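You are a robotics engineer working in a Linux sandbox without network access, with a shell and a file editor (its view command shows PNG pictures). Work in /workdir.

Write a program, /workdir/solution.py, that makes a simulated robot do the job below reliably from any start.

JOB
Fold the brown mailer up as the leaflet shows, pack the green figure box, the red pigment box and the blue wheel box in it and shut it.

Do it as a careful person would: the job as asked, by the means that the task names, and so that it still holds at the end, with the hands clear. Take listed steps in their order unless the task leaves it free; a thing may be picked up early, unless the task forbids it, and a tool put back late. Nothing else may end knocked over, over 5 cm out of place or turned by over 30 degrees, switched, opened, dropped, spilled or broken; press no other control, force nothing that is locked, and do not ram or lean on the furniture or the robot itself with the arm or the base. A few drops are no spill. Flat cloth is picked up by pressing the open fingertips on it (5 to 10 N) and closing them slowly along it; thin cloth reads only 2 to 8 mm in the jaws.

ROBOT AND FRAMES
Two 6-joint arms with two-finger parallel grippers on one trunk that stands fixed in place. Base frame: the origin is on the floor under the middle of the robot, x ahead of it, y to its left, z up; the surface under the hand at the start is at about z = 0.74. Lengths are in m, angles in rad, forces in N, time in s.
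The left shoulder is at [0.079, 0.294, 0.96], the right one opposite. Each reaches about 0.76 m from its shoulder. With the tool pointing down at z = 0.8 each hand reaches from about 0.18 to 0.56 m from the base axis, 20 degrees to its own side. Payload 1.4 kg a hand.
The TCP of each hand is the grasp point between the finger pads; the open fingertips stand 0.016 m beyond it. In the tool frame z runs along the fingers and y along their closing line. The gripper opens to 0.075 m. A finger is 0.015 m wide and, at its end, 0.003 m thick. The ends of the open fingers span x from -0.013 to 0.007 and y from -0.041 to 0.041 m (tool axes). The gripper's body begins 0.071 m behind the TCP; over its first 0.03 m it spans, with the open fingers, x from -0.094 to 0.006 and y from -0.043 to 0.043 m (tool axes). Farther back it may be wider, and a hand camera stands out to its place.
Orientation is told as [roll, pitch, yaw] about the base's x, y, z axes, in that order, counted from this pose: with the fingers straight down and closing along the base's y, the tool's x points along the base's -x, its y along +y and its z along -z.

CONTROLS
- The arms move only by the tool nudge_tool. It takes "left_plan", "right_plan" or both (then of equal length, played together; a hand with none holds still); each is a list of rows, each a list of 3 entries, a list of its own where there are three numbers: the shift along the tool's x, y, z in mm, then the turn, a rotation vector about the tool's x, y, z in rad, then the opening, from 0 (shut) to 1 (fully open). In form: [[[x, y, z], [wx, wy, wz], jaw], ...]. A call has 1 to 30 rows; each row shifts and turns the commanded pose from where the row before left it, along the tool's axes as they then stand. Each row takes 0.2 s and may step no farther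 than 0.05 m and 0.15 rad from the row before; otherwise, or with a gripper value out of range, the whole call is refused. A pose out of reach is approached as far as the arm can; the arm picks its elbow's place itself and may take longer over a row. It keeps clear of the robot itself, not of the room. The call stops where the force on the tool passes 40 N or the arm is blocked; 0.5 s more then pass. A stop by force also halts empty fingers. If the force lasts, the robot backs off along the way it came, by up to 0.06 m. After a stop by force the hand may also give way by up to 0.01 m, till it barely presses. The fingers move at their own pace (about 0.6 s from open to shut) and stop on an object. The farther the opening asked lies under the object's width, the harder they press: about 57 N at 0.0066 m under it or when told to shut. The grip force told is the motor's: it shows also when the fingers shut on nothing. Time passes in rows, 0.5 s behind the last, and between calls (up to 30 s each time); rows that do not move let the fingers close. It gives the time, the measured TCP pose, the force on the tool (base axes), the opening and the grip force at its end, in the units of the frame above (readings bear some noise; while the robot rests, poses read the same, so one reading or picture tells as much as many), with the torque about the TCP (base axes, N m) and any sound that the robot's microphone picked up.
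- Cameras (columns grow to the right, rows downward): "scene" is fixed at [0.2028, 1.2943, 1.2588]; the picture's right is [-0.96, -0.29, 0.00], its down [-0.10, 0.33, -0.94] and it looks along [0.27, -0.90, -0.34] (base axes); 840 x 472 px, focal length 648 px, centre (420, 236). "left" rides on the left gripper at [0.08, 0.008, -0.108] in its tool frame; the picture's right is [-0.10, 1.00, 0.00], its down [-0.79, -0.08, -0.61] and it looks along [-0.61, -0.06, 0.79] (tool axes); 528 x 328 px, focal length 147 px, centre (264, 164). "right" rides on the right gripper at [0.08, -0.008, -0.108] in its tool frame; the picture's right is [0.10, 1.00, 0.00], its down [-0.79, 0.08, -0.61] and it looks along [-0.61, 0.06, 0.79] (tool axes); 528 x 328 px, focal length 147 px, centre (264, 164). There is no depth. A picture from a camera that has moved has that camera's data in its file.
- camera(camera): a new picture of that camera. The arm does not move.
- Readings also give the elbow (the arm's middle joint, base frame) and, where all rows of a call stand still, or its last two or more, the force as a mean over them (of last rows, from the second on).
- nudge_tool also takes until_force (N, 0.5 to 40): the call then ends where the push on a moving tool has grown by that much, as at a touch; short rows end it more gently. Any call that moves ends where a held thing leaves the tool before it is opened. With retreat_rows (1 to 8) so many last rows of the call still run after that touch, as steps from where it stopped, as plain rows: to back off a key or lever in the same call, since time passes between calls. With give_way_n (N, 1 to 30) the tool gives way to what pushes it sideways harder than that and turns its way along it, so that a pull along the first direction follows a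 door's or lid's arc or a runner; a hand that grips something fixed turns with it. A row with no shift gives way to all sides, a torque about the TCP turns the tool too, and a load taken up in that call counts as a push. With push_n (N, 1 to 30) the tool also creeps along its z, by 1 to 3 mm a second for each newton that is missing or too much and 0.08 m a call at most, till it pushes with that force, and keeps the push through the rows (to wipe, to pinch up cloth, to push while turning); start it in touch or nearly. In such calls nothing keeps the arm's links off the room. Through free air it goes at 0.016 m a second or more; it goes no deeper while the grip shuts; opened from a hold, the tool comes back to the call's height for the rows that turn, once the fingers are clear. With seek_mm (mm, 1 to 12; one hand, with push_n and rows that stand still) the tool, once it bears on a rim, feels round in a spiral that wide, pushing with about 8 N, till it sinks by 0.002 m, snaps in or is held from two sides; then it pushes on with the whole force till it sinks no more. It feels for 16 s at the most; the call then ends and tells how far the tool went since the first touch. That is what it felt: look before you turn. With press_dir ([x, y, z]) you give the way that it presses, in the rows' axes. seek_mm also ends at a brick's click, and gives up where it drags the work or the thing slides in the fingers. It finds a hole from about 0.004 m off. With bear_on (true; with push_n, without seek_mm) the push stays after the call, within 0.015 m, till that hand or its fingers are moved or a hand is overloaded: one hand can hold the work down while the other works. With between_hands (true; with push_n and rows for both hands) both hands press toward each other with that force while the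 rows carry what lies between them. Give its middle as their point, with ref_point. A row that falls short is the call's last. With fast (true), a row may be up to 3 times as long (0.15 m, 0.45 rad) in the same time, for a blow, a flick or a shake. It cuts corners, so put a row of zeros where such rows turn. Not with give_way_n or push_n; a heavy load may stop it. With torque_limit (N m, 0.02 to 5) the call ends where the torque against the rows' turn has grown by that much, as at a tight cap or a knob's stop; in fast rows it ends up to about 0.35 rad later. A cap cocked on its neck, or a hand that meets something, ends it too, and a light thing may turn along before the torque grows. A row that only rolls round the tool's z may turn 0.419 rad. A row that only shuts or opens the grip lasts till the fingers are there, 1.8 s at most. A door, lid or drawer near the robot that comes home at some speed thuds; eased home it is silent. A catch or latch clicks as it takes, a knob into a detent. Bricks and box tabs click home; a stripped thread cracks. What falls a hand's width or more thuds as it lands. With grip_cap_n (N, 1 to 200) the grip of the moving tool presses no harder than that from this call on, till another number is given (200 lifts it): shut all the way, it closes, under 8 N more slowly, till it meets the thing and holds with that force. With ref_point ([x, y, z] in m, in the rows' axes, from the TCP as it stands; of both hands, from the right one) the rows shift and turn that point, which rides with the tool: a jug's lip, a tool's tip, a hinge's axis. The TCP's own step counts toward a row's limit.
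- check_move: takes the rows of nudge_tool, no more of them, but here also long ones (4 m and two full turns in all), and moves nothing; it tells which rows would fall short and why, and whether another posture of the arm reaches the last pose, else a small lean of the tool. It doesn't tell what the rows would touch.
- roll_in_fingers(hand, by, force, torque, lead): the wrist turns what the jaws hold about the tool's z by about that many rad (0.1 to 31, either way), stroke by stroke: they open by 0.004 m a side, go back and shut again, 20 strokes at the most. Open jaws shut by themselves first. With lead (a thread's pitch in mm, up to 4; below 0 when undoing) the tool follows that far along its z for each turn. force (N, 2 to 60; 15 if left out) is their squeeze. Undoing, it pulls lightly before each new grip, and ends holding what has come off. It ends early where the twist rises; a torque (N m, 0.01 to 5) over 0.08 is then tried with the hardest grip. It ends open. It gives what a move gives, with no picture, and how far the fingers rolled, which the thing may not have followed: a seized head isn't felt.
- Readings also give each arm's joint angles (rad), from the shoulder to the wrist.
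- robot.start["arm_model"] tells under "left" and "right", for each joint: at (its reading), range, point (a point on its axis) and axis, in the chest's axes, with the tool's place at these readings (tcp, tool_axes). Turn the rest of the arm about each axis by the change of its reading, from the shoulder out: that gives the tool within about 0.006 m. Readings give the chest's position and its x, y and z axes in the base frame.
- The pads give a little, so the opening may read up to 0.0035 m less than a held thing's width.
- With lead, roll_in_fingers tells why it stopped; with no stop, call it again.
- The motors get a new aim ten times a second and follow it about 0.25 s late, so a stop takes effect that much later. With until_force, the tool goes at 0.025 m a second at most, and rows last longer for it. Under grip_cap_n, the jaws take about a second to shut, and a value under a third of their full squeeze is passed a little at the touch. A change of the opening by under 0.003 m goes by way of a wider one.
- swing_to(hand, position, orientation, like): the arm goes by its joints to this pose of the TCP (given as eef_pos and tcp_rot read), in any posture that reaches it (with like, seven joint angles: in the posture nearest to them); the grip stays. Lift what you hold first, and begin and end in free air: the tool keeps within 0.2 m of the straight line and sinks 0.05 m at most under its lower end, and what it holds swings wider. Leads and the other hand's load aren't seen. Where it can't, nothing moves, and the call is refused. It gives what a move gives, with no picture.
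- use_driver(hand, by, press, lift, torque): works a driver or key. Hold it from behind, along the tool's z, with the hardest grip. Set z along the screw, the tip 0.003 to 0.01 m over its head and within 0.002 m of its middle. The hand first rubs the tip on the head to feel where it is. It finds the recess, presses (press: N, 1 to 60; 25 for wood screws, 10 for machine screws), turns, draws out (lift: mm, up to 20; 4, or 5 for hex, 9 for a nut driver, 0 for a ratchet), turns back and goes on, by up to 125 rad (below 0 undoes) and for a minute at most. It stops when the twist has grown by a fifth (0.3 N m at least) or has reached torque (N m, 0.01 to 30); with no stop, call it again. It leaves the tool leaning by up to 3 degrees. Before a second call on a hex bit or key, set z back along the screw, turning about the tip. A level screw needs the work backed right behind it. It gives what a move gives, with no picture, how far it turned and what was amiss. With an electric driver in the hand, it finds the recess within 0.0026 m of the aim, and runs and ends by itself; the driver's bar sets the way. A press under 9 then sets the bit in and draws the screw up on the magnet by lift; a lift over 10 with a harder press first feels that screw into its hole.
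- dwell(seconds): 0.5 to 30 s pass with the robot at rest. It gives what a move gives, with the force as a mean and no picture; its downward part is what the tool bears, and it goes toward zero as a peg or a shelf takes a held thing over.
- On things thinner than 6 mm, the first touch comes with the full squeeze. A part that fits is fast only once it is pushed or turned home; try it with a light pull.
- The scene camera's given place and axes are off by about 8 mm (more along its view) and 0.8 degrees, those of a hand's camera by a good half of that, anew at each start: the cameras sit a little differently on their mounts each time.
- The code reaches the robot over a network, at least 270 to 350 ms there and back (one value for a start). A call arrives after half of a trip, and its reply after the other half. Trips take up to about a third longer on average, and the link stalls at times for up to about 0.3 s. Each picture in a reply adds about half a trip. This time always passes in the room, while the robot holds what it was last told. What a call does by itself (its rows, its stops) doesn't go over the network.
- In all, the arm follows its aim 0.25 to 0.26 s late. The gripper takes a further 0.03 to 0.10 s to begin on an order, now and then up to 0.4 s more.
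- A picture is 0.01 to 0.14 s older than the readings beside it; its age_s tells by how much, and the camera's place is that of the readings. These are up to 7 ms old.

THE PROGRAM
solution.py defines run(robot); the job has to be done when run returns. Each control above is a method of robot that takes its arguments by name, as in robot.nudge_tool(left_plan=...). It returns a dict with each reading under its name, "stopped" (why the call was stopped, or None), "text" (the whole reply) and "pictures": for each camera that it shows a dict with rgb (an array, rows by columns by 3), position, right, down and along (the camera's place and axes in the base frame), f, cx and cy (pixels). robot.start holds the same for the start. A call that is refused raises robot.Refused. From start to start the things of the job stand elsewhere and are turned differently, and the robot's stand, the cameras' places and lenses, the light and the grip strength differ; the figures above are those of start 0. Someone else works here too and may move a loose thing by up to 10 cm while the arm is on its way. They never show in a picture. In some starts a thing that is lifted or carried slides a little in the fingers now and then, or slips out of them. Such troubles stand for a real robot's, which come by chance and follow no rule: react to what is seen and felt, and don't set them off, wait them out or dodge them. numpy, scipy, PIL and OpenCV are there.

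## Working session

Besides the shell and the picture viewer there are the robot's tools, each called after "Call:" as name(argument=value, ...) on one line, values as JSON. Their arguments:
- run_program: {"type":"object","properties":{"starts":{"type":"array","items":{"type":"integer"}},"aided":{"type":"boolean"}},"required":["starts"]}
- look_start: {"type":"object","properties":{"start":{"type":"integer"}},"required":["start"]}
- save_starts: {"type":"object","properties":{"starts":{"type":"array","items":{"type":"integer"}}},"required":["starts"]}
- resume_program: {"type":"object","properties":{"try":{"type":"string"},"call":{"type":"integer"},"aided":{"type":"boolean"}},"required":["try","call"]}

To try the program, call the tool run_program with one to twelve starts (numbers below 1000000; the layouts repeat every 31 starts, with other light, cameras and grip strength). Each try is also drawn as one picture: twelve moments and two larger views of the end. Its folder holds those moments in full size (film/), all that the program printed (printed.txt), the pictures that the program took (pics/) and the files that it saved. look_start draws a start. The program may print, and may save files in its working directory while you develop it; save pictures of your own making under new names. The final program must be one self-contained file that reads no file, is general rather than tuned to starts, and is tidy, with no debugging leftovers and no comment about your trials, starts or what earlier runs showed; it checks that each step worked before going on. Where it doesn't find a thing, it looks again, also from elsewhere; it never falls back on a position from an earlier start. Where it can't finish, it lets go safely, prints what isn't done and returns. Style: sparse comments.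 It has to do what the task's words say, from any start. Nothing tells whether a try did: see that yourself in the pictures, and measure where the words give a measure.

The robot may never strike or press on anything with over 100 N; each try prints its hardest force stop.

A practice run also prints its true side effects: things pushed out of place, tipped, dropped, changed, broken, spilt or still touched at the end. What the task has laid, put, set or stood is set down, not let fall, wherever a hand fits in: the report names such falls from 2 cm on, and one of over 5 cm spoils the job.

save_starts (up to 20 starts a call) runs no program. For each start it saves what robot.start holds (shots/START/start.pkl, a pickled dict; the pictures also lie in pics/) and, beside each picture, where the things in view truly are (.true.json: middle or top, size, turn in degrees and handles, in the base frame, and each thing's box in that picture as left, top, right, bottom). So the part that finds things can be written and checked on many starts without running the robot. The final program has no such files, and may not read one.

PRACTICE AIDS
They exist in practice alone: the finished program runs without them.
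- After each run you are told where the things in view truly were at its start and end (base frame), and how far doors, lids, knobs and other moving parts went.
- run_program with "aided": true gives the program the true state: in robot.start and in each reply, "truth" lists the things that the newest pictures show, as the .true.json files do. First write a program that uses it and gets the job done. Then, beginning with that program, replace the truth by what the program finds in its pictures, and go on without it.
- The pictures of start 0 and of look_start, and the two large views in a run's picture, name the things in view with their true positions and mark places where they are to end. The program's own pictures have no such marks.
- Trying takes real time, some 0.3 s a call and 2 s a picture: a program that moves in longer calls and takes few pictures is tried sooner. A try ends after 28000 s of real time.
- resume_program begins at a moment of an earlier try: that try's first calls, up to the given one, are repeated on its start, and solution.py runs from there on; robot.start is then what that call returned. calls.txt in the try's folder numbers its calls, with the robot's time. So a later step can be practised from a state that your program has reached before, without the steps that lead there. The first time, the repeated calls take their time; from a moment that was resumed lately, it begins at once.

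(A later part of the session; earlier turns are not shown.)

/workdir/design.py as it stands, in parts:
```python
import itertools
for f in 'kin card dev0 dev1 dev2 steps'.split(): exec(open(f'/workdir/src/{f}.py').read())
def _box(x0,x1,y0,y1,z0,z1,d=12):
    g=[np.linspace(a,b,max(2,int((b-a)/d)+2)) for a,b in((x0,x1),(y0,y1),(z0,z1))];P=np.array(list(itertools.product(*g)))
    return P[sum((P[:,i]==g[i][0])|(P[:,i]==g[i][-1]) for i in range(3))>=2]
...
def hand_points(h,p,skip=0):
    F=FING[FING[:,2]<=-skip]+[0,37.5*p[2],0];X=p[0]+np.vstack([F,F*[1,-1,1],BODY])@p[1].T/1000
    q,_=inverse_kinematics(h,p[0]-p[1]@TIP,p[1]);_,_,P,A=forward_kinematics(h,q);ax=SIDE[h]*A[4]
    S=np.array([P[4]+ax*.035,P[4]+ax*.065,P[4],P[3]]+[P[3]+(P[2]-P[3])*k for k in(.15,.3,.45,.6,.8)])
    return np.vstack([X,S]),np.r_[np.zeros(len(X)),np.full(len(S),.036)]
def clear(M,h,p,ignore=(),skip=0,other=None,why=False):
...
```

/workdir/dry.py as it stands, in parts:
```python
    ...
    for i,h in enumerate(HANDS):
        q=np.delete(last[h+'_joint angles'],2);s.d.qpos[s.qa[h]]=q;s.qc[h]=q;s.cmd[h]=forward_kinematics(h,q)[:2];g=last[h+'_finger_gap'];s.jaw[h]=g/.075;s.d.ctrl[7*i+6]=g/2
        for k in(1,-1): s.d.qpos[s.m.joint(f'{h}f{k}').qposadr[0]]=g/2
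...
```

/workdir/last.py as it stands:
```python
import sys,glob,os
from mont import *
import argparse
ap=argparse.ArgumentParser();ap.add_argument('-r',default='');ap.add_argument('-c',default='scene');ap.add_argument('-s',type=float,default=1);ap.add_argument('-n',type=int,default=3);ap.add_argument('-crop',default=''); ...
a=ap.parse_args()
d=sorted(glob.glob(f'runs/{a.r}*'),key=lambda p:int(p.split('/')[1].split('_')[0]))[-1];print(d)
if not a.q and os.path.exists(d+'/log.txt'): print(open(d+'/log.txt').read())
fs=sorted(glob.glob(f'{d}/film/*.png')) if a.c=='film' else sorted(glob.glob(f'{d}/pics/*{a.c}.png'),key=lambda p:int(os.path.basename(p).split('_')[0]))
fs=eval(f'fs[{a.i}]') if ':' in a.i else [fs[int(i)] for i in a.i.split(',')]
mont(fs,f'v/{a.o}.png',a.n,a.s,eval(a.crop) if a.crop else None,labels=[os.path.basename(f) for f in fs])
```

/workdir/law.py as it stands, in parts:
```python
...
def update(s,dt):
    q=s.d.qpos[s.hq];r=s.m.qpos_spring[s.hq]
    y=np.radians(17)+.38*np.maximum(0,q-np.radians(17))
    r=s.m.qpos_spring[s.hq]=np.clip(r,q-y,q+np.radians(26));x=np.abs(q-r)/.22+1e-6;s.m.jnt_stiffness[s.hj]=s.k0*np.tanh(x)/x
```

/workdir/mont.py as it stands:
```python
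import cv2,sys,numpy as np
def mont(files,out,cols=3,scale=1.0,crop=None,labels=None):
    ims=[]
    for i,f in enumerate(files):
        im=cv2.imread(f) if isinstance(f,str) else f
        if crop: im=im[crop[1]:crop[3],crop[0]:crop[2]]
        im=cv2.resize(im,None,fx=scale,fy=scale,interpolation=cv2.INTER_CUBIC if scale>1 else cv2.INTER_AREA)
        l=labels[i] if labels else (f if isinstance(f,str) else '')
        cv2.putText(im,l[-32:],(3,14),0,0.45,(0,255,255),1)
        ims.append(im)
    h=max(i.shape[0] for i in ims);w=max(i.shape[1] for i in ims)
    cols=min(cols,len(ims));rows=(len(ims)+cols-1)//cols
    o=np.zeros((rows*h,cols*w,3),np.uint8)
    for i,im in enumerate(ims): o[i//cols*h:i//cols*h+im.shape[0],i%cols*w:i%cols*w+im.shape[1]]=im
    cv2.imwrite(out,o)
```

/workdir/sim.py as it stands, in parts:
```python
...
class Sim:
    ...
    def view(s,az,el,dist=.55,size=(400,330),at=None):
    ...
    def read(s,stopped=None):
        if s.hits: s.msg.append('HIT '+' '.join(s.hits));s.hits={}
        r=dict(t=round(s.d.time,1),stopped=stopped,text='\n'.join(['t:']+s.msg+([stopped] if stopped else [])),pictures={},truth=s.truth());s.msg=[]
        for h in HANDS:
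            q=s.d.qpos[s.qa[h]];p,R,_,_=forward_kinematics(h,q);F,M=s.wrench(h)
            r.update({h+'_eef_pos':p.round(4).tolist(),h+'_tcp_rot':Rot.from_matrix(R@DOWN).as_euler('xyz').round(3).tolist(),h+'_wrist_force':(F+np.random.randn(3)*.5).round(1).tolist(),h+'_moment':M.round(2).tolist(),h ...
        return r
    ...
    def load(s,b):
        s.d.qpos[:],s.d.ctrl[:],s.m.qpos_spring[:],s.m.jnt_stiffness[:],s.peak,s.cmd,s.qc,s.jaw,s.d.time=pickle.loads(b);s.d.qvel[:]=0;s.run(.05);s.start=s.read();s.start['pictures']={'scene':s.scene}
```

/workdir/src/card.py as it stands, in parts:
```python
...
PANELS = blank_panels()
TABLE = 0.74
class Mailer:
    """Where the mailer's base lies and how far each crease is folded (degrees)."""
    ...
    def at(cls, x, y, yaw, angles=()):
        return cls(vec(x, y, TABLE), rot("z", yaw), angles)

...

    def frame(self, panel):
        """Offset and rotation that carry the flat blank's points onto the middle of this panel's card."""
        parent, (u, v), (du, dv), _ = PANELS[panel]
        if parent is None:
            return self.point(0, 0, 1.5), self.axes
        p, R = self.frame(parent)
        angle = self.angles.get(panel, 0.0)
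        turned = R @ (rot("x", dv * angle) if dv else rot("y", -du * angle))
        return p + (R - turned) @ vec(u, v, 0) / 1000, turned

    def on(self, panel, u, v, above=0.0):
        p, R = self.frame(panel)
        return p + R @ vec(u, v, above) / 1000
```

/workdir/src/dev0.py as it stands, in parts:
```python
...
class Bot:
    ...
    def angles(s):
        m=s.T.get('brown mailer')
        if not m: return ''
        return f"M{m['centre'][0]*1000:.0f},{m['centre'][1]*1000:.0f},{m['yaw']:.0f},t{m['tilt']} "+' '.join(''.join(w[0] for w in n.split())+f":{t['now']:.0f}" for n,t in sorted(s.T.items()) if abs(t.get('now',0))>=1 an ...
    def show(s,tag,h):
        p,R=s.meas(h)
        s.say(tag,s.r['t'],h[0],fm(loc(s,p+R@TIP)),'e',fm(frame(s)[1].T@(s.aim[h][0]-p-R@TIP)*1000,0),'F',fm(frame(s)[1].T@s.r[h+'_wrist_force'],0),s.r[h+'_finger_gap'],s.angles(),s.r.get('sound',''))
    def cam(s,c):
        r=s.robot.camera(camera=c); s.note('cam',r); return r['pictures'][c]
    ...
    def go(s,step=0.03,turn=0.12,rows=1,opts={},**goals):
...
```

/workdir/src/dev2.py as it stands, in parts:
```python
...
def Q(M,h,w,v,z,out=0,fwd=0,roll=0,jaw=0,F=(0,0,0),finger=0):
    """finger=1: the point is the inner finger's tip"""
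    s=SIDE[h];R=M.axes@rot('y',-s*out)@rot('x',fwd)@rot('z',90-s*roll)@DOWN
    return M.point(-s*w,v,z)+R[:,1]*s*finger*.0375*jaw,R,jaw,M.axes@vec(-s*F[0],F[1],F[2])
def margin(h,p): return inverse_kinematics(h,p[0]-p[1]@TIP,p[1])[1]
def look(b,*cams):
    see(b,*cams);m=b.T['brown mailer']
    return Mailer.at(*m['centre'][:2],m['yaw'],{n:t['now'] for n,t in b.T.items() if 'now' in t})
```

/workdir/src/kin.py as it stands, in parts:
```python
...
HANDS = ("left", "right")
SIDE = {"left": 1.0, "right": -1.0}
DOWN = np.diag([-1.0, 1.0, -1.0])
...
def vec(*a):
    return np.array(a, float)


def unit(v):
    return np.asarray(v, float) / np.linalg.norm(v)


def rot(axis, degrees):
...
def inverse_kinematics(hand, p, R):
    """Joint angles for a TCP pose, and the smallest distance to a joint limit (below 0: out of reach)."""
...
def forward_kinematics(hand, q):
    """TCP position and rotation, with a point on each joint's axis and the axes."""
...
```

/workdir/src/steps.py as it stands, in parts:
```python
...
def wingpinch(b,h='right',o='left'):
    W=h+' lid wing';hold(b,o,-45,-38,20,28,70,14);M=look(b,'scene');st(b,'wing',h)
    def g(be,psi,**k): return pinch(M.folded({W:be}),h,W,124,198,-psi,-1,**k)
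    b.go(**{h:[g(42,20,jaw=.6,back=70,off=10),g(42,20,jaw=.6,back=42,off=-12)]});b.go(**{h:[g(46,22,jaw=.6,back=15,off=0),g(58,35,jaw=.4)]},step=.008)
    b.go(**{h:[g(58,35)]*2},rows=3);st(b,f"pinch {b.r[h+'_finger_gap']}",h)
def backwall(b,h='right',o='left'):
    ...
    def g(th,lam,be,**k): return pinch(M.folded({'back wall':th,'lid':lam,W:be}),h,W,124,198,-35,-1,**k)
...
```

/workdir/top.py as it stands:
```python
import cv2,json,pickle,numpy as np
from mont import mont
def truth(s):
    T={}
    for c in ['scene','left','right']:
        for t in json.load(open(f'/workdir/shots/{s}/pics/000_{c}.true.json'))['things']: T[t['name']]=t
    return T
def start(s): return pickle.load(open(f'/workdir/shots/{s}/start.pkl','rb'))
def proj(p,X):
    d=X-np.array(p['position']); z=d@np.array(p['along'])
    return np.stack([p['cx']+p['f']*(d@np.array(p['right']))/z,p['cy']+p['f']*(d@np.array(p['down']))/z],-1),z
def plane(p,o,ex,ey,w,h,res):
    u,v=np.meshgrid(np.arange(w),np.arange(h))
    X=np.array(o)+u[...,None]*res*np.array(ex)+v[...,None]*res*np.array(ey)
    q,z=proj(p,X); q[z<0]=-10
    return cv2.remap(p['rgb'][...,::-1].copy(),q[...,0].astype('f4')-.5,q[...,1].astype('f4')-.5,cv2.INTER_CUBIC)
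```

```bash
cd /workdir && python last.py -i=-2: -n 2 | grep -v '^drag '
```

```text
runs/031_start26
dragged c12 37,47,40 F0,-2,-1 M377,53,-101,t0 
dragged c19 56,34,40 F-0,1,-1 M379,42,-107,t0 
dragged c26 65,25,40 F-1,-0,-1 M379,35,-111,t0 
dragged c33 72,21,40 F-1,-0,0 M379,31,-113,t0 
pre c43 152,199,5 F8,-2,3 M379,31,-113,t0 
arc c44 100,187,25 F-0,-1,1 M379,31,-113,t0 
off c45 186,199,52 F-1,1,-1 M379,31,-113,t0 
pre c53 151,201,5 F9,-2,2 M379,31,-113,t0 
arc c54 95,188,19 F1,-1,0 M379,31,-113,t0 
off c55 185,201,55 F-1,1,-1 M379,31,-113,t0 
pre c63 152,201,5 F3,-0,3 M379,31,-113,t0 
arc c64 105,194,35 F-3,1,-1 M379,31,-113,t0 
off c65 185,200,56 F-1,1,-0 M379,31,-113,t0 
```

```bash
cd /workdir && grep '^drag ' runs/031*/log.txt | head -4; ls runs/031*/pics | grep png | tr '\n' ' '; python - <<'E'
from mont import *
import glob
f=sorted(glob.glob('runs/031*/pics/*right.png'));g=sorted(glob.glob('runs/031*/pics/*left.png'))
mont([f[-1],g[-1],'shots/3/pics/000_left.png','shots/17/pics/000_right.png'],'v/a.png',2,1.4)
import pickle
L=pickle.load(open('runs/031_start26/log.pkl','rb'));r=L[-1][1];print({k:v for k,v in r['pictures']['right'].items() if k!='rgb'},r['truth'][0],r.keys())
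E
```

```text
drag c10 82,22,3 F2,-5,6 M378,53,-101,t0 
drag c10 60,113,3 F-6,0,9 M378,53,-101,t0 
drag c17 81,18,3 F0,-6,7 M379,42,-107,t0 
drag c17 64,111,1 F-7,1,9 M379,42,-107,t0 
040_scene.png 041_left.png 046_left.png 047_left.png 054_left.png 055_left.png 056_left.png 063_left.png 064_left.png 065_left.png 072_left.png 073_left.png 074_left.png 080_left.png 081_right.png 087_right.png 097_right.png 098_right.png 109_right.png 110_right.png 121_right.png {'position': array([ 0.3695, -0.1744,  0.8673]), 'right': array([ 0.3138,  0.9482, -0.0488]), 'down': array([ 0.4082, -0.0883,  0.9086]), 'along': array([ 0.8573, -0.3051, -0.4147]), 'f': 147.1, 'cx': 264.0, 'cy': 164.0, 'age_s': 0.039} {'name': 'brown mailer', 'centre': [0.379, 0.031, 0.742], 'size': [0.206, 0.123, 0.003], 'yaw': -113.0, 'tilt': 0, 'foot_top_z': [0.74, 0.743]} dict_keys(['stopped', 'taken', 'truth', 'pictures'])
```

View /workdir/v/a.png

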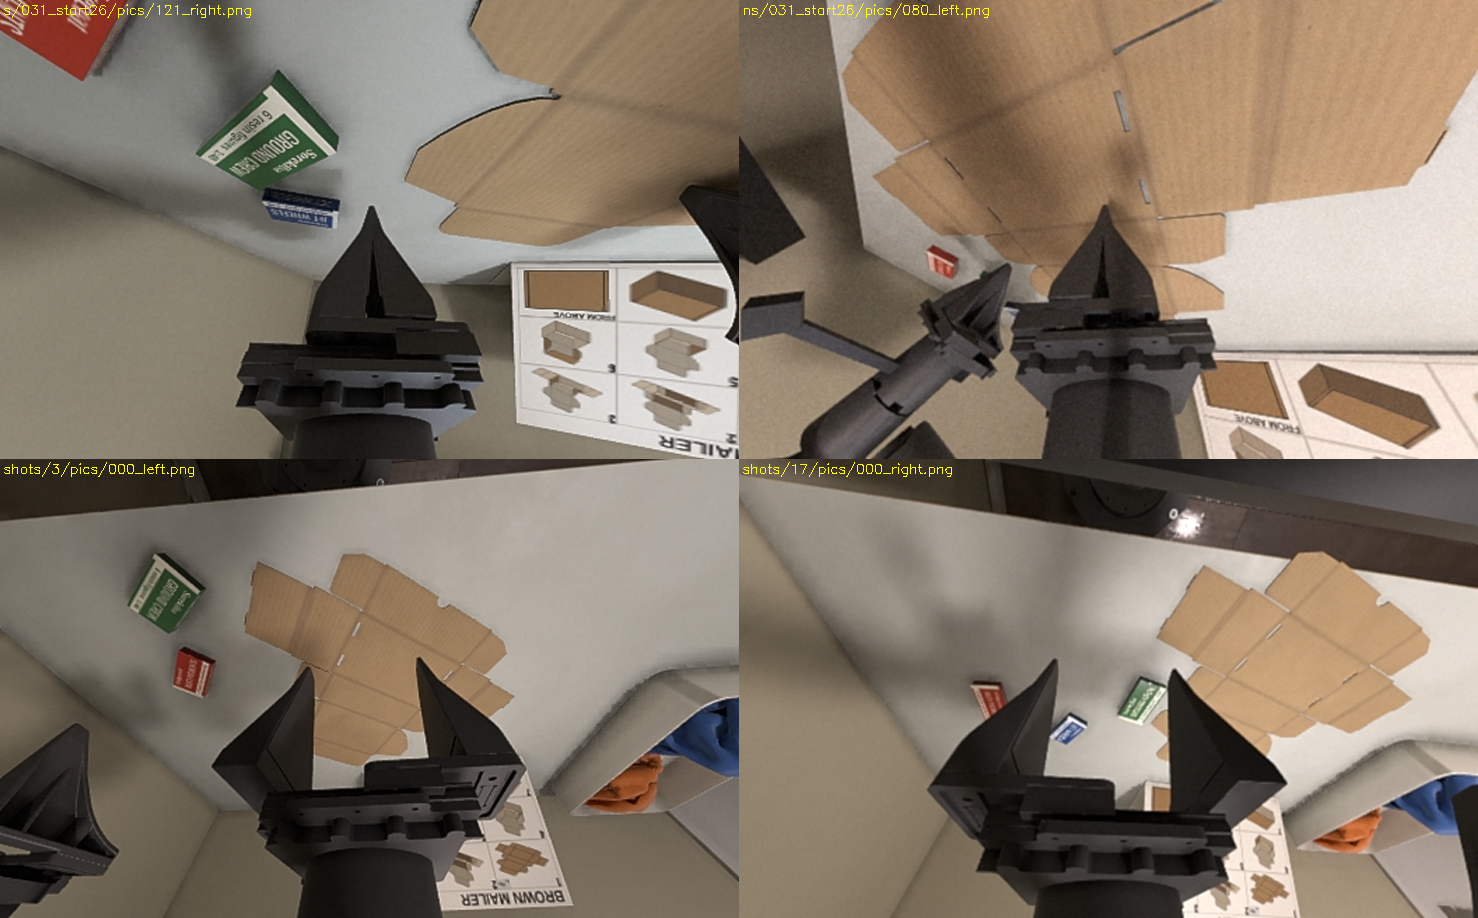

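```bash
cd /workdir && cat > exp/cal.py <<'E'
def main(b):
    M=look(b,'scene');rng=np.random.default_rng(1);C=Mailer.at(.4,.08,-90)
    rest={h:(vec(.33,.27*SIDE[h]+.08*(h=='left'),.95),DOWN,0) for h in HANDS}
    b.go(**rest)
    for h in HANDS:
        n=0
        while n<22:
            p=Q(C,h,*rng.uniform([20,-80,70,-35,-10,-50],[200,150,190,55,50,75]),float(rng.choice([0,0,.5,1])))
            if margin(h,p)<.2 or clear(C,h,p,other=hand_points(HANDS[h=='left'],rest[HANDS[h=='left']]))<40 or hand_points(h,p)[0][:-5,0].min()<.2: continue
            n+=1;b.go(**{h:p},step=.025,turn=.14);b.cam(h)
        for o,f,r in ((0,10,0),(30,15,0),(-25,20,0),(10,40,0),(20,25,60)):
            w,v=(30,20) if h=='left' else (140,0)
            if min(margin(h,Q(M,h,w,v,z,o,f,r)) for z in(0,50))<.1: continue
            b.go(**{h:Q(M,h,w,v,50,o,f,r)});b.go(**{h:Q(M,h,w,v,15,o,f,r)});b.cam(h)
            for F in(5,12): b.go(**{h:Q(M,h,w,v,0,o,f,r,0,(0,0,-F))},step=.005);b.cam(h)
            b.go(**{h:Q(M,h,w,v,50,o,f,r)})
        b.go(**{h:rest[h]})
E
python - <<'E'
s=open('design.py').read();a=s.index('def _box')
open('src/clear.py','w').write('import itertools\n'+s[a:]);open('design.py','w').write("for f in 'kin card dev0 dev1 dev2 clear steps'.split(): exec(open(f'/workdir/src/{f}.py').read())\n")
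E
sed -i 's#src/steps.py#src/clear.py src/steps.py#' mk; ./mk cal; python -c "
import top
for s in range(31):
  m=top.truth(s)['brown mailer'];print(s,m['centre'][:2],m['yaw'],end=' | ')"; python dry.py 26 -t 5 -i=-1:
```

```text
0 [0.447, 0.229] -88.0 | 1 [0.431, 0.276] -57.0 | 2 [0.431, 0.234] -121.0 | 3 [0.443, 0.162] -122.0 | 4 [0.413, 0.21] -80.0 | 5 [0.283, 0.191] -79.0 | 6 [0.419, 0.157] -106.0 | 7 [0.433, 0.143] -76.0 | 8 [0.443, 0.033] -21.0 | 9 [0.398, 0.217] -99.0 | 10 [0.473, 0.234] -80.0 | 11 [0.333, 0.123] -113.0 | 12 [0.484, 0.221] 61.0 | 13 [0.357, 0.067] -85.0 | 14 [0.452, 0.169] -83.0 | 15 [0.331, 0.085] -91.0 | 16 [0.337, 0.207] -77.0 | 17 [0.352, 0.31] -109.0 | 18 [0.407, 0.125] -76.0 | 19 [0.36, 0.139] -102.0 | 20 [0.358, 0.223] -98.0 | 21 [0.433, 0.253] -86.0 | 22 [0.312, 0.254] -76.0 | 23 [0.464, 0.271] -92.0 | 24 [0.441, 0.189] -103.0 | 25 [0.322, 0.229] -81.0 | 26 [0.42, 0.134] -91.0 | 27 [0.486, 0.202] 28.0 | 28 [0.4, 0.178] -61.0 | 29 [0.428, 0.084] -31.0 | 30 [0.393, 0.214] -72.0 |  sim 18 real 12Traceback (most recent call last):
  File "/workdir/dry.py", line 24, in <module>
    try: runpy.run_path('/workdir/'+a.f)['run'](s)
         ~~~~~~~~~~~~~~~~~~~~~~~~~~~~~~~~~~~~~~^^^
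  File "/workdir/solution.py", line 213, in run
    try: main(b)
         ~~~~^^^
  File "/workdir/solution.py", line 368, in main
    n+=1;b.go(**{h:p},step=.025,turn=.14);b.cam(h)
         ~~~~^^^^^^^^^^^^^^^^^^^^^^^^^^^^
  File "/workdir/solution.py", line 200, in go
    s.r=s.robot.nudge_tool(**plans,**opts)
        ~~~~~~~~~~~~~~~~~~^^^^^^^^^^^^^^^^
  File "/workdir/sim.py", line 137, in nudge_tool
    if n>30 or any(np.linalg.norm(r[0])>50 or np.linalg.norm(r[1])>.15 or not 0<=r[2]<=1 for p in P.values() for r in p): raise Refused('row too long')
                                                                                                                          ^^^^^^^^^^^^^^^^^^^^^^^^^^^^^
sim.Refused: row too long
```

```bash
cd /workdir && sed -i 's/turn=.14/turn=.11/' exp/cal.py && ./mk cal && python dry.py 26 -t 5 -i=-1:
```

```text
 sim 243 real 151
```

Call:
run_program(starts=[26,13,11], aided=true)

```text
start 26: the program ran to its end; ended at 250 s after 172 calls; force stops 0; side effects: none; picture: runs/032_start26/film.png
truly, at the start (base frame, m): brown mailer middle [0.42, 0.134, 0.741], turned -91.0 degrees; green figure box middle [0.544, -0.091, 0.748], turned -75.0 degrees; brown mailer inside top [0.424, 0.134, 0.743], turned -91.0 degrees; red pigment box middle [0.266, -0.082, 0.748], turned -80.0 degrees; blue wheel box middle [0.561, -0.29, 0.748], turned -114.0 degrees; brown mailer right inner wall middle [0.417, -0.085, 0.741], turned to 0.0 degrees (shut 90.0, open 0.0); brown mailer front wall middle [0.322, 0.135, 0.741], turned to 0.0 degrees (shut 90.0, open 0.0); brown mailer right wall top middle [0.418, -0.046, 0.741], turned to 0.0 degrees (shut 90.0, open 0.0); brown mailer right outer wall middle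 [0.418, -0.006, 0.741], turned to 0.0 degrees (shut 90.0, open 0.0); brown mailer right front ear middle [0.322, 0.007, 0.741], turned to -0.0 degrees (shut 90.0, open 0.0); brown mailer left front ear middle [0.325, 0.263, 0.741], turned to -0.0 degrees (shut 90.0, open 0.0); brown mailer left outer wall middle [0.422, 0.274, 0.741], turned to 0.0 degrees (shut 90.0, open 0.0); brown mailer right back ear middle [0.515, 0.005, 0.741], turned to 0.0 degrees (shut 90.0, open 0.0); brown mailer back wall middle [0.518, 0.133, 0.741], turned to -0.0 degrees (shut 90.0, open 0.0); brown mailer left wall top middle [0.422, 0.314, 0.741], turned to 0.0 degrees (shut 90.0, open 0.0); brown mailer left back ear middle [0.518, 0.26, 0.741], turned to 0.0 degrees (shut 90.0, open 0.0)
truly, at the end (base frame, m): brown mailer middle [0.418, 0.132, 0.742], turned -91.0 degrees; green figure box middle [0.544, -0.091, 0.748], turned -75.0 degrees; brown mailer inside top [0.422, 0.132, 0.743], turned -91.0 degrees; red pigment box middle [0.266, -0.082, 0.748], turned -80.0 degrees; blue wheel box middle [0.561, -0.29, 0.748], turned -114.0 degrees; brown mailer left inner wall middle [0.422, 0.351, 0.742], turned to -0.0 degrees (shut 90.0, open 0.0); brown mailer left front ear middle [0.324, 0.261, 0.742], turned to 0.0 degrees (shut 90.0, open 0.0); brown mailer left wall top middle [0.421, 0.311, 0.742], turned to -0.0 degrees (shut 90.0, open 0.0); brown mailer left outer wall middle [0.42, 0.272, 0.742], turned to 0.0 degrees (shut 90.0, open 0.0); brown mailer right inner wall middle [0.414, -0.087, 0.742], turned to -0.0 degrees (shut 90.0, open 0.0); brown mailer left back ear middle [0.517, 0.258, 0.742], turned to 0.0 degrees (shut 90.0, open 0.0); brown mailer front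 wall middle [0.32, 0.133, 0.742], turned to 0.0 degrees (shut 90.0, open 0.0); brown mailer right wall top middle [0.415, -0.048, 0.742], turned to 0.6 degrees (shut 90.0, open 0.0); brown mailer right outer wall middle [0.416, -0.008, 0.741], turned to -0.0 degrees (shut 90.0, open 0.0); brown mailer right front ear middle [0.319, 0.006, 0.742], turned to 0.0 degrees (shut 90.0, open 0.0); brown mailer back wall middle [0.516, 0.13, 0.742], turned to 0.0 degrees (shut 90.0, open 0.0)
truly, parts that move: brown mailer right inner wall turns from 90 (shut) to 0 (open) degrees: 0 at the start, 0 to 0 on the way, -0 at the end; brown mailer front wall turns from 90 (shut) to 0 (open) degrees: 0 at the start, 0 to 0 on the way, 0 at the end; brown mailer right wall top turns from 90 (shut) to 0 (open) degrees: 0 at the start, 0 to 0.6 on the way, 0.6 at the end; brown mailer right outer wall turns from 90 (shut) to 0 (open) degrees: 0 at the start, -0.1 to 0 on the way, -0 at the end; brown mailer right front ear turns from 90 (shut) to 0 (open) degrees: -0 at the start, -0 to -0 on the way, 0 at the end; brown mailer left front ear turns from 90 (shut) to 0 (open) degrees: -0 at the start, -0 to -0 on the way, 0 at the end; brown mailer left outer wall turns from 90 (shut) to 0 (open) degrees: 0 at the start, 0 to 0 on the way, 0 at the end; brown mailer right back ear turns from 90 (shut) to 0 (open) degrees: 0 at the start, 0 to 0 on the way, 0 at the end

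start 13: the program ran to its end; ended at 259 s after 172 calls; force stops 0; side effects: none; picture: runs/032_start13/film.png
truly, at the start (base frame, m): brown mailer middle [0.357, 0.067, 0.741], turned -85.0 degrees; green figure box middle [0.551, -0.179, 0.748], turned 102.0 degrees; brown mailer inside top [0.361, 0.068, 0.743], turned -85.0 degrees; red pigment box middle [0.419, -0.333, 0.748], turned -78.0 degrees; blue wheel box middle [0.527, -0.309, 0.748], turned 80.0 degrees; brown mailer front wall middle [0.259, 0.059, 0.741], turned to 0.0 degrees (shut 90.0, open 0.0); brown mailer right front ear middle [0.27, -0.068, 0.741], turned to -0.0 degrees (shut 90.0, open 0.0); brown mailer left front ear middle [0.25, 0.187, 0.741], turned to -0.0 degrees (shut 90.0, open 0.0); brown mailer right inner wall middle [0.374, -0.151, 0.741], turned to 0.0 degrees (shut 90.0, open 0.0); brown mailer right outer wall middle [0.368, -0.072, 0.741], turned to 0.0 degrees (shut 90.0, open 0.0); brown mailer left outer wall middle [0.345, 0.207, 0.741], turned to 0.0 degrees (shut 90.0, open 0.0); brown mailer back wall middle [0.454, 0.075, 0.741], turned to -0.0 degrees (shut 90.0, open 0.0); brown mailer right wall top middle [0.371, -0.112, 0.741], turned to 0.0 degrees (shut 90.0, open 0.0); brown mailer left wall top middle [0.342, 0.247, 0.741], turned to 0.0 degrees (shut 90.0, open 0.0); brown mailer right back ear middle [0.463, -0.052, 0.741], turned to 0.0 degrees (shut 90.0, open 0.0); brown mailer left back ear middle [0.443, 0.202, 0.741], turned to 0.0 degrees (shut 90.0, open 0.0)
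truly, at the end (base frame, m): brown mailer middle [0.35, 0.065, 0.742], turned -86.0 degrees; green figure box middle [0.551, -0.179, 0.748], turned 102.0 degrees; brown mailer inside top [0.354, 0.066, 0.743], turned -86.0 degrees; red pigment box middle [0.419, -0.333, 0.748], turned -78.0 degrees; blue wheel box middle [0.527, -0.309, 0.748], turned 80.0 degrees; brown mailer left inner wall middle [0.335, 0.284, 0.742], turned to -0.0 degrees (shut 90.0, open 0.0); brown mailer left wall top middle [0.337, 0.245, 0.742], turned to -0.0 degrees (shut 90.0, open 0.0); brown mailer right inner wall middle [0.365, -0.153, 0.742], turned to -0.0 degrees (shut 90.0, open 0.0); brown mailer left outer wall middle [0.34, 0.205, 0.742], turned to 0.0 degrees (shut 90.0, open 0.0); brown mailer right wall top middle [0.362, -0.114, 0.742], turned to 0.8 degrees (shut 90.0, open 0.0); brown mailer left front ear middle [0.244, 0.186, 0.742], turned to 0.0 degrees (shut 90.0, open 0.0); brown mailer left back ear middle [0.437, 0.199, 0.742], turned to 0.0 degrees (shut 90.0, open 0.0); brown mailer right outer wall middle [0.359, -0.074, 0.741], turned to -0.0 degrees (shut 90.0, open 0.0); brown mailer right front ear middle [0.262, -0.069, 0.742], turned to 0.0 degrees (shut 90.0, open 0.0); brown mailer right back ear middle [0.455, -0.055, 0.742], turned to 0.0 degrees (shut 90.0, open 0.0); brown mailer left lid wing middle [0.536, 0.198, 0.742], turned to 0.0 degrees (shut 90.0, open 0.0)
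truly, parts that move: brown mailer front wall turns from 90 (shut) to 0 (open) degrees: 0 at the start, 0 to 0 on the way, 0 at the end; brown mailer right front ear turns from 90 (shut) to 0 (open) degrees: -0 at the start, -0 to -0 on the way, 0 at the end; brown mailer left front ear turns from 90 (shut) to 0 (open) degrees: -0 at the start, -0 to -0 on the way, 0 at the end; brown mailer right inner wall turns from 90 (shut) to 0 (open) degrees: 0 at the start, 0 to 0 on the way, -0 at the end; brown mailer right outer wall turns from 90 (shut) to 0 (open) degrees: 0 at the start, -0.1 to 0 on the way, -0 at the end; brown mailer left outer wall turns from 90 (shut) to 0 (open) degrees: 0 at the start, 0 to 0 on the way, 0 at the end; brown mailer back wall turns from 90 (shut) to 0 (open) degrees: -0 at the start, -0 to -0 on the way, -0 at the end; brown mailer right wall top turns from 90 (shut) to 0 (open) degrees: 0 at the start, 0 to 0.8 on the way, 0.8 at the end

start 11: the program ran to its end; ended at 211 s after 135 calls; force stops 2, the hardest at 43 N; side effects: none; picture: runs/032_start11/film.png
truly, at the start (base frame, m): brown mailer middle [0.333, 0.123, 0.742], turned -113.0 degrees; green figure box middle [0.302, -0.257, 0.748], turned 114.0 degrees; brown mailer inside top [0.337, 0.121, 0.743], turned -113.0 degrees; red pigment box middle [0.489, -0.37, 0.748], turned -165.0 degrees; blue wheel box middle [0.457, -0.149, 0.748], turned 115.0 degrees; brown mailer right outer wall middle [0.278, -0.005, 0.742], turned to 0.0 degrees (shut 90.0, open 0.0); brown mailer right front ear middle [0.194, 0.044, 0.742], turned to -0.0 degrees (shut 90.0, open 0.0); brown mailer front wall middle [0.244, 0.162, 0.742], turned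 to -0.0 degrees (shut 90.0, open 0.0); brown mailer right inner wall middle [0.246, -0.078, 0.742], turned to -0.0 degrees (shut 90.0, open 0.0); brown mailer right lid wing middle [0.464, -0.064, 0.742], turned to -0.0 degrees (shut 90.0, open 0.0); brown mailer right back ear middle [0.371, -0.033, 0.742], turned to -0.0 degrees (shut 90.0, open 0.0); brown mailer right wall top middle [0.262, -0.042, 0.742], turned to -0.0 degrees (shut 90.0, open 0.0); brown mailer back wall middle [0.423, 0.084, 0.742], turned to -0.0 degrees (shut 90.0, open 0.0); brown mailer left front ear middle [0.296, 0.279, 0.742], turned to -0.0 degrees (shut 90.0, open 0.0); brown mailer left outer wall middle [0.389, 0.251, 0.742], turned to -0.0 degrees (shut 90.0, open 0.0); brown mailer left back ear middle [0.473, 0.201, 0.742], turned to 0.0 degrees (shut 90.0, open 0.0)
truly, at the end (base frame, m): brown mailer middle [0.334, 0.122, 0.741], turned -113.0 degrees; green figure box middle [0.302, -0.257, 0.748], turned 114.0 degrees; brown mailer inside top [0.338, 0.121, 0.743], turned -113.0 degrees; red pigment box middle [0.489, -0.37, 0.748], turned -165.0 degrees; blue wheel box middle [0.457, -0.149, 0.748], turned 115.0 degrees; brown mailer right outer wall middle [0.278, -0.006, 0.742], turned to 0.0 degrees (shut 90.0, open 0.0); brown mailer right wall top middle [0.262, -0.042, 0.742], turned to -0.0 degrees (shut 90.0, open 0.0); brown mailer right inner wall middle [0.247, -0.078, 0.742], turned to -0.0 degrees (shut 90.0, open 0.0); brown mailer right front ear middle [0.194, 0.044, 0.742], turned to 0.0 degrees (shut 90.0, open 0.0); brown mailer right back ear middle [0.372, -0.033, 0.742], turned to 0.0 degrees (shut 90.0, open 0.0); brown mailer front wall middle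 [0.244, 0.161, 0.742], turned to 0.0 degrees (shut 90.0, open 0.0); brown mailer back wall middle [0.424, 0.083, 0.742], turned to 0.0 degrees (shut 90.0, open 0.0); brown mailer right lid wing middle [0.465, -0.065, 0.742], turned to -0.0 degrees (shut 90.0, open 0.0); brown mailer left front ear middle [0.296, 0.278, 0.742], turned to 0.0 degrees (shut 90.0, open 0.0); brown mailer left inner wall middle [0.421, 0.323, 0.742], turned to -0.0 degrees (shut 90.0, open 0.0); brown mailer left wall top middle [0.406, 0.287, 0.742], turned to -0.0 degrees (shut 90.0, open 0.0)
truly, parts that move: brown mailer right outer wall turns from 90 (shut) to 0 (open) degrees: 0 at the start, 0 to 0 on the way, 0 at the end; brown mailer right front ear turns from 90 (shut) to 0 (open) degrees: -0 at the start, -0 to -0 on the way, 0 at the end; brown mailer front wall turns from 90 (shut) to 0 (open) degrees: -0 at the start, -0 to -0 on the way, 0 at the end; brown mailer right inner wall turns from 90 (shut) to 0 (open) degrees: -0 at the start, -0 to -0 on the way, -0 at the end; brown mailer right lid wing turns from 90 (shut) to 0 (open) degrees: -0 at the start, -0 to -0 on the way, -0 at the end; brown mailer right back ear turns from 90 (shut) to 0 (open) degrees: -0 at the start, -0 to -0 on the way, 0 at the end; brown mailer right wall top turns from 90 (shut) to 0 (open) degrees: -0 at the start, -0 to -0 on the way, -0 at the end; brown mailer back wall turns from 90 (shut) to 0 (open) degrees: -0 at the start, -0 to -0 on the way, 0 at the end
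```

```bash
cd /workdir && cat > src/see.py <<'E'


FINGER_HULL = np.array([(x, y, z) for z, wide, thick in ((19, -8, 5), (-60, -97, 27)) for x in (9, wide) for y in (-2, thick)]) / 1000
BODY_HULL = np.array([(x, y, z) for x in (-98, 10) for y in (-48, 48) for z in (-57, -88)]) / 1000


class View:
    """A picture with the camera's pose; R's columns are the picture's right, down and along."""

    def __init__(self, name, picture):
        self.name, self.rgb = name, picture["rgb"]
        self.p = np.array(picture["position"], float)
        self.R = np.column_stack([picture[k] for k in ("right", "down", "along")]).astype(float)
        self.f, self.centre = picture["f"], vec(picture["cx"], picture["cy"]) - 0.5
        self.log = np.log(cv2.GaussianBlur(self.rgb.astype(np.float32), (0, 0), 0.6) + 6)
        self.hidden = np.zeros(self.rgb.shape[:2], np.uint8)

    def project(self, points):
        local = (points - self.p) @ self.R
        return self.centre + self.f * local[..., :2] / np.maximum(local[..., 2:], 1e-4)

    def sample(self, image, pixels, outside=0.0):
        flat = np.clip(pixels, -9, 4000).astype(np.float32).reshape(len(pixels), -1, 2)
        values = cv2.remap(image, flat, None, cv2.INTER_LINEAR, borderValue=[outside] * 3)
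        return values.reshape(pixels.shape[:-1] + image.shape[2:])

    def hide(self, points):
        """Marks the convex hull of these points as covered by the robot."""
        depth = (points - self.p) @ self.R[:, 2]
        if depth.max() > 0.02:
            pixels = self.project(points + np.outer(np.maximum(0.015 - depth, 0), self.R[:, 2]))
            cv2.fillConvexPoly(self.hidden, cv2.convexHull(pixels.astype(np.int32)), 1)

    def hide_arm(self, hand, q, gap):
        p, R, joints, axes = forward_kinematics(hand, q)
        own = hand == self.name
        cube = np.array([(x, y, z) for x in (-1, 1) for y in (-1, 1) for z in (-1, 1)]) * 0.62
        ball = np.vstack([cube, np.eye(3), -np.eye(3)])
        slack = 0.002 if own else 0.008
        parts = [(p + (FINGER_HULL + (0, gap / 2, 0)) * (1, s, 1) @ R.T, 0) for s in (1, -1)]
        parts += [(p + BODY_HULL @ R.T, 0), (np.array([joints[4] + R[:, 2] * 0.075, joints[4]]), 0.036),
                  (np.array([joints[3], joints[4], joints[4] + SIDE[hand] * axes[4] * 0.065]), 0.038),
                  (joints[2:4], 0.05), (joints[1:3], 0.055)]
        if not own:
            parts.append((p + np.array([(0, 0, -0.115), (0.087, 0, -0.115)]) @ R.T, 0.017))
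        for points, radius in parts:
            self.hide((points[:, None] + ball * (radius + slack)).reshape(-1, 3))

    def balance(self):
        """Takes out the colour cast: the table is the least red of the large bright areas under the hands."""
        grid = np.stack(np.meshgrid(np.arange(0.2, 0.8, 0.01), np.arange(-0.45, 0.55, 0.01), [TABLE]), -1).reshape(-1, 3)
        pixels = self.project(grid)
        colours = self.sample(cv2.blur(self.log, (5, 5)), pixels)[self.sample(self.hidden, pixels, 1) == 0]
        if len(colours) < 50:
            colours = self.log[::8, ::8].reshape(-1, 3)
        colours = colours[colours[:, 1] > np.percentile(colours[:, 1], 90) - 0.8]
        warmth = colours[:, 0] - colours[:, 2]
        self.log = self.log - np.median(colours[warmth < np.percentile(warmth, 10) + 0.12], axis=0).astype(np.float32)


def cardness(colour):
    """1 for the card's brown, 0 for table, wall, robot and boxes; takes balanced log colours."""
    red, yellow = colour[..., 0] - colour[..., 1], colour[..., 1] - colour[..., 2]
    return np.clip(np.minimum.reduce([(red - 0.08) / 0.07, (0.52 - red) / 0.1, (yellow - 0.08) / 0.08,
                                      (colour[..., 0] + 1.9) / 0.3]), 0, 1)


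def outline_samples():
    """Points along every panel's edges: panel number, flat point, outward normal, panel across a crease or -1."""
    rows = []
    for i, (_, _, _, outline) in enumerate(PANELS.values()):
        corners = np.array(outline, float)
        for a, b in zip(corners, np.roll(corners, -1, 0)):
            count = int(np.linalg.norm(b - a) / 7)
            normal = unit([b[1] - a[1], a[0] - b[0]])
            for k in range(count):
                point = a + (b - a) * (k + 0.5) / count
                notch, tab = point[1] < -130 and abs(point[0]) < 16, abs(point[0]) > 253 and 16 < abs(point[1]) < 48
                if not notch and not tab:
                    across = [j for j in range(len(PANELS)) if beyond(j, point + normal * 0.3) < 0]
                    rows.append((i, *point, *normal, across[0] if across else -1))
    rows = np.array(rows)
    pad = ((0, 0), (0, 1))
    return rows[:, 0].astype(int), np.pad(rows[:, 1:3], pad) / 1000, np.pad(rows[:, 3:5], pad), rows[:, 5].astype(int)


def half_planes(outline):
    corners = np.array(outline, float)
    edges = np.roll(corners, -1, 0) - corners
    normals = edges[:, ::-1] * (1, -1) / np.linalg.norm(edges, axis=1)[:, None]
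    return normals, (normals * corners).sum(1)


def beyond(panel, flat):
    """How far flat points (mm) lie outside a panel's outline."""
    normals, limits = BOUNDS[panel]
    return (flat @ normals.T - limits).max(-1)


BOUNDS = [half_planes(panel[3]) for panel in PANELS.values()]
EDGE_PANEL, EDGE_POINT, EDGE_NORMAL, EDGE_ACROSS = outline_samples()


def first_hit(frames, eye, points):
    """For rays from the eye through the points: the share of the way at which each meets card, and which panel."""
    nearest, which = np.full(len(points), np.inf), np.full(len(points), -1)
    for i, (p, R) in enumerate(zip(*frames)):
        start, ray = (eye - p) @ R, (points - eye) @ R
        share = (np.sign(start[2]) * 0.0015 - start[2]) / (ray[:, 2] + 1e-12)
        hit = (share > 0) & (share < nearest) & (beyond(i, (start[:2] + ray[:, :2] * share[:, None]) * 1000) < 0.3)
        nearest[hit], which[hit] = share[hit], i
    return nearest, which


def carry(frames, panels, flat):
    return frames[0][panels] + np.einsum("nij,nj->ni", frames[1][panels], flat)


def visible_edges(view, frames):
    """Edge samples that the view should show: panel, flat point, pixel, outward normal, whether no card lies behind."""
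    normals = frames[1][EDGE_PANEL, :, 2]
    sight = view.p - carry(frames, EDGE_PANEL, EDGE_POINT)
    facing = (sight * normals).sum(1) / np.linalg.norm(sight, axis=1)
    flat = EDGE_POINT + np.outer(np.sign(facing), (0, 0, 0.0015))
    points = carry(frames, EDGE_PANEL, flat)
    pixels = view.project(points)
    along = view.project(carry(frames, EDGE_PANEL, flat + np.cross(EDGE_NORMAL, (0, 0, 0.001)))) - pixels
    inward = view.project(carry(frames, EDGE_PANEL, flat - EDGE_NORMAL * 0.001)) - pixels
    out = along[:, ::-1] * (1, -1) / (np.linalg.norm(along, axis=1)[:, None] + 1e-9)
    out *= -np.sign((out * inward).sum(1))[:, None]
    bent = (EDGE_ACROSS < 0) | ((normals * frames[1][EDGE_ACROSS, :, 2]).sum(1) < 0.8)
    keep = bent & (np.abs(facing) > 0.15) & (first_hit(frames, view.p, points)[0] > 0.985)
    for shift in (-4, 4):
        keep &= view.sample(view.hidden, pixels + out * shift, 1) == 0
    rays = np.column_stack([(pixels + out * 3 - view.centre)[keep] / view.f, np.ones(keep.sum())]) @ view.R.T
    alone = first_hit(frames, view.p, view.p + rays)[1] < 0
    return EDGE_PANEL[keep], flat[keep], pixels[keep], out[keep], alone


def edge_profiles(view, pixels, out, alone, reach):
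    """How much each place within reach pixels across a predicted edge looks like the end of a card face."""
    steps = np.arange(-reach - 3, reach + 3.1, 0.5)
    line = pixels[:, None] + out[:, None] * steps[:, None]
    colour = np.mean([view.sample(view.log, line + (out[:, ::-1] * (k, -k))[:, None]) for k in (-1.5, 0, 1.5)], axis=0)
    card = cardness(colour)
    change = np.exp(colour[:, 8:-4] / 2) - np.exp(colour[:, 4:-8] / 2)
    strength = np.linalg.norm(change, axis=2) + 3 * np.linalg.norm(change - change.mean(2, keepdims=True), axis=2)
    inside, outside = (card[:, :-12] + card[:, 2:-10]) / 2, (card[:, 12:] + card[:, 10:-2]) / 2
    free = view.sample(view.hidden, line, 1) == 0
    score = strength / (strength + 0.15) * inside * (1 - 0.8 * outside * alone[:, None])
    return steps[6:-6], score * free[:, 12:] * free[:, :-12]


def match_edges(view, frames, reach):
    """Pairs model edge samples with edges in the picture: panel, flat point, pixel, normal, weight."""
    panels, flat, pixels, out, alone = visible_edges(view, frames)
    if reach > 8:
        panels, flat, pixels, out, alone = (a[alone] for a in (panels, flat, pixels, out, alone))
    if not len(panels):
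        return panels, flat, pixels, out, np.zeros(0)
    steps, score = edge_profiles(view, pixels, out, alone, reach)
    best = np.argmax(score * np.exp(-0.25 * (steps / reach) ** 2), axis=1)
    weight = score[np.arange(len(best)), best]
    return panels, flat, pixels + out * steps[best, None], out, weight * (weight > 0.25) * np.where(alone, 1, 0.5)
E
python - <<'E'
s=open('src/card.py').read()
a=s.index("    def frame(self, panel)");e=s.index("    def on(self")
s=s[:a]+'''    def frames(self):
        """Offsets and rotations that carry the flat blank's points onto the middle of each panel's card."""
        found = {"base": (self.point(0, 0, 1.5), self.axes)}
        for name, (parent, (u, v), (du, dv), _) in list(PANELS.items())[1:]:
            p, R = found[name] = found[parent]
            angle = self.angles.get(name, 0.0)
            if angle:
                turned = R @ (rot("x", dv * angle) if dv else rot("y", -du * angle))
                found[name] = p + (R - turned) @ vec(u, v, 0) / 1000, turned
        return tuple(np.array(part) for part in zip(*found.values()))

    def frame(self, panel):
        return tuple(part[list(PANELS).index(panel)] for part in self.frames())

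'''+s[e:]
open('src/card.py','w').write(s)
E
cat > vis.py <<'E'
for f in 'kin card see'.split(): exec(open(f'/workdir/src/{f}.py').read())
import pickle,glob
from mont import mont
TIP=vec(0,0,.016)
def views(run):
    L=pickle.load(open(glob.glob(f'/workdir/runs/{run}*/log.pkl')[0],'rb'));T={}
    for i,(tag,r,cmd,_) in enumerate(L):
        T.update({t['name'].replace('brown mailer ',''):t for t in r.get('truth') or []})
        if tag!='cam': last=r
        for n,p in r['pictures'].items():
            v=View(n,p);v.i=i;v.r=last;v.cmd=cmd;v.q={h:np.delete(last[h+'_joint angles'],2) for h in HANDS}
            for h in HANDS: v.hide_arm(h,v.q[h],last[h+'_finger_gap'])
            v.balance();m=T['brown mailer'];v.M=Mailer.at(*m['centre'][:2],m['yaw'],{k:t['now'] for k,t in T.items() if 'now' in t});v.T=dict(T)
            yield v
def draw(v,M,reach=3,sc=1):
    im=v.rgb[...,::-1].copy();im[v.hidden>0]=im[v.hidden>0]//2+np.uint8([60,0,0]);im=cv2.resize(im,None,fx=sc,fy=sc);F=M.frames()
    pa,fl,px,out,w=match_edges(v,F,reach)
    for q,k in zip(v.project(carry(F,pa,fl)),w): cv2.circle(im,tuple(np.int32(((q+.5)*sc-.5)*8)),8,(0,255,0) if k else (0,0,255),-1,16,3)
    return im
E
cat > /tmp/c1.py <<'E'
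exec(open('/workdir/vis.py').read())
out=[];ims=[]
for run in('032_start26','032_start13','032_start11'):
  for v in views(run):
    if v.name=='scene': continue
    C=[(v.M.on(k,*np.mean([np.min(PANELS[k][3],0),np.max(PANELS[k][3],0)],0))[:2],t['centre'][:2]) for k,t in v.T.items() if k in PANELS and 'wall' in k]
    F=v.M.frames();p0,R0=v.p.copy(),v.R.copy();x=np.zeros(6);sig=np.r_[[.012]*3,[.06]*3]
    def put(x): v.p=p0+x[:3];v.R=Rot.from_rotvec(x[3:]).as_matrix()@R0
    for reach in(30,20,12,8,5,3,3):
        put(x);pa,fl,px,n,w=match_edges(v,F,reach);X=carry(F,pa,fl)
        def res(x): put(x);return ((v.project(X)-px)*n).sum(1)
        for it in range(3):
            r=res(x);J=np.array([(res(x+d*1e-5)-r)/1e-5 for d in np.eye(6)]).T;W=w/(1+(r/(reach/4))**2)/(reach/3)**2/4
            H=J.T@(J*W[:,None]);x=x-np.linalg.solve(H+np.diag(sig**-2),J.T@(W*r)+x/sig**2)
    put(x);ok=(w>0)&(abs(r)<1.5);h=v.name
    out.append(dict(run=run,h=h,i=v.i,q=v.q[h],x=x,H=H,p0=p0,R0=R0,n=ok.sum(),fr=ok.mean(),F=v.r[h+'_wrist_force'],qc=inverse_kinematics(h,*v.cmd[h])[0],M=v.M.place,rms=r[ok].std(),gap=v.r[h+'_finger_gap']))
    if len(out)%25==3: ims.append(draw(v,v.M))
pickle.dump(out,open('/tmp/cal.pkl','wb'));mont(ims[:9],'/workdir/v/a.png',3)
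for k in('n','fr','rms'): print(k,np.nanpercentile([o[k] for o in out],[0,10,50,90]).round(2))
E
time python /tmp/c1.py
```

```text
n [  0.  80. 129. 183.]
fr [0.59 0.87 0.96 1.  ]
rms [0.18 0.29 0.42 0.52]/tmp/c1.py:16: RuntimeWarning: Mean of empty slice.
  out.append(dict(run=run,h=h,i=v.i,q=v.q[h],x=x,H=H,p0=p0,R0=R0,n=ok.sum(),fr=ok.mean(),F=v.r[h+'_wrist_force'],qc=inverse_kinematics(h,*v.cmd[h])[0],M=v.M.place,rms=r[ok].std(),gap=v.r[h+'_finger_gap']))
numpy/_core/_methods.py:144: RuntimeWarning: invalid value encountered in scalar divide
  ret = ret.dtype.type(ret / rcount)
numpy/_core/_methods.py:222: RuntimeWarning: Degrees of freedom <= 0 for slice
  ret = _var(a, axis=axis, dtype=dtype, out=out, ddof=ddof,
numpy/_core/_methods.py:180: RuntimeWarning: invalid value encountered in divide
  arrmean = um.true_divide(arrmean, div, out=arrmean,
numpy/_core/_methods.py:214: RuntimeWarning: invalid value encountered in scalar divide
  ret = ret.dtype.type(ret / rcount)

real	0m11.325s
user	0m11.080s
sys	0m0.195s
```

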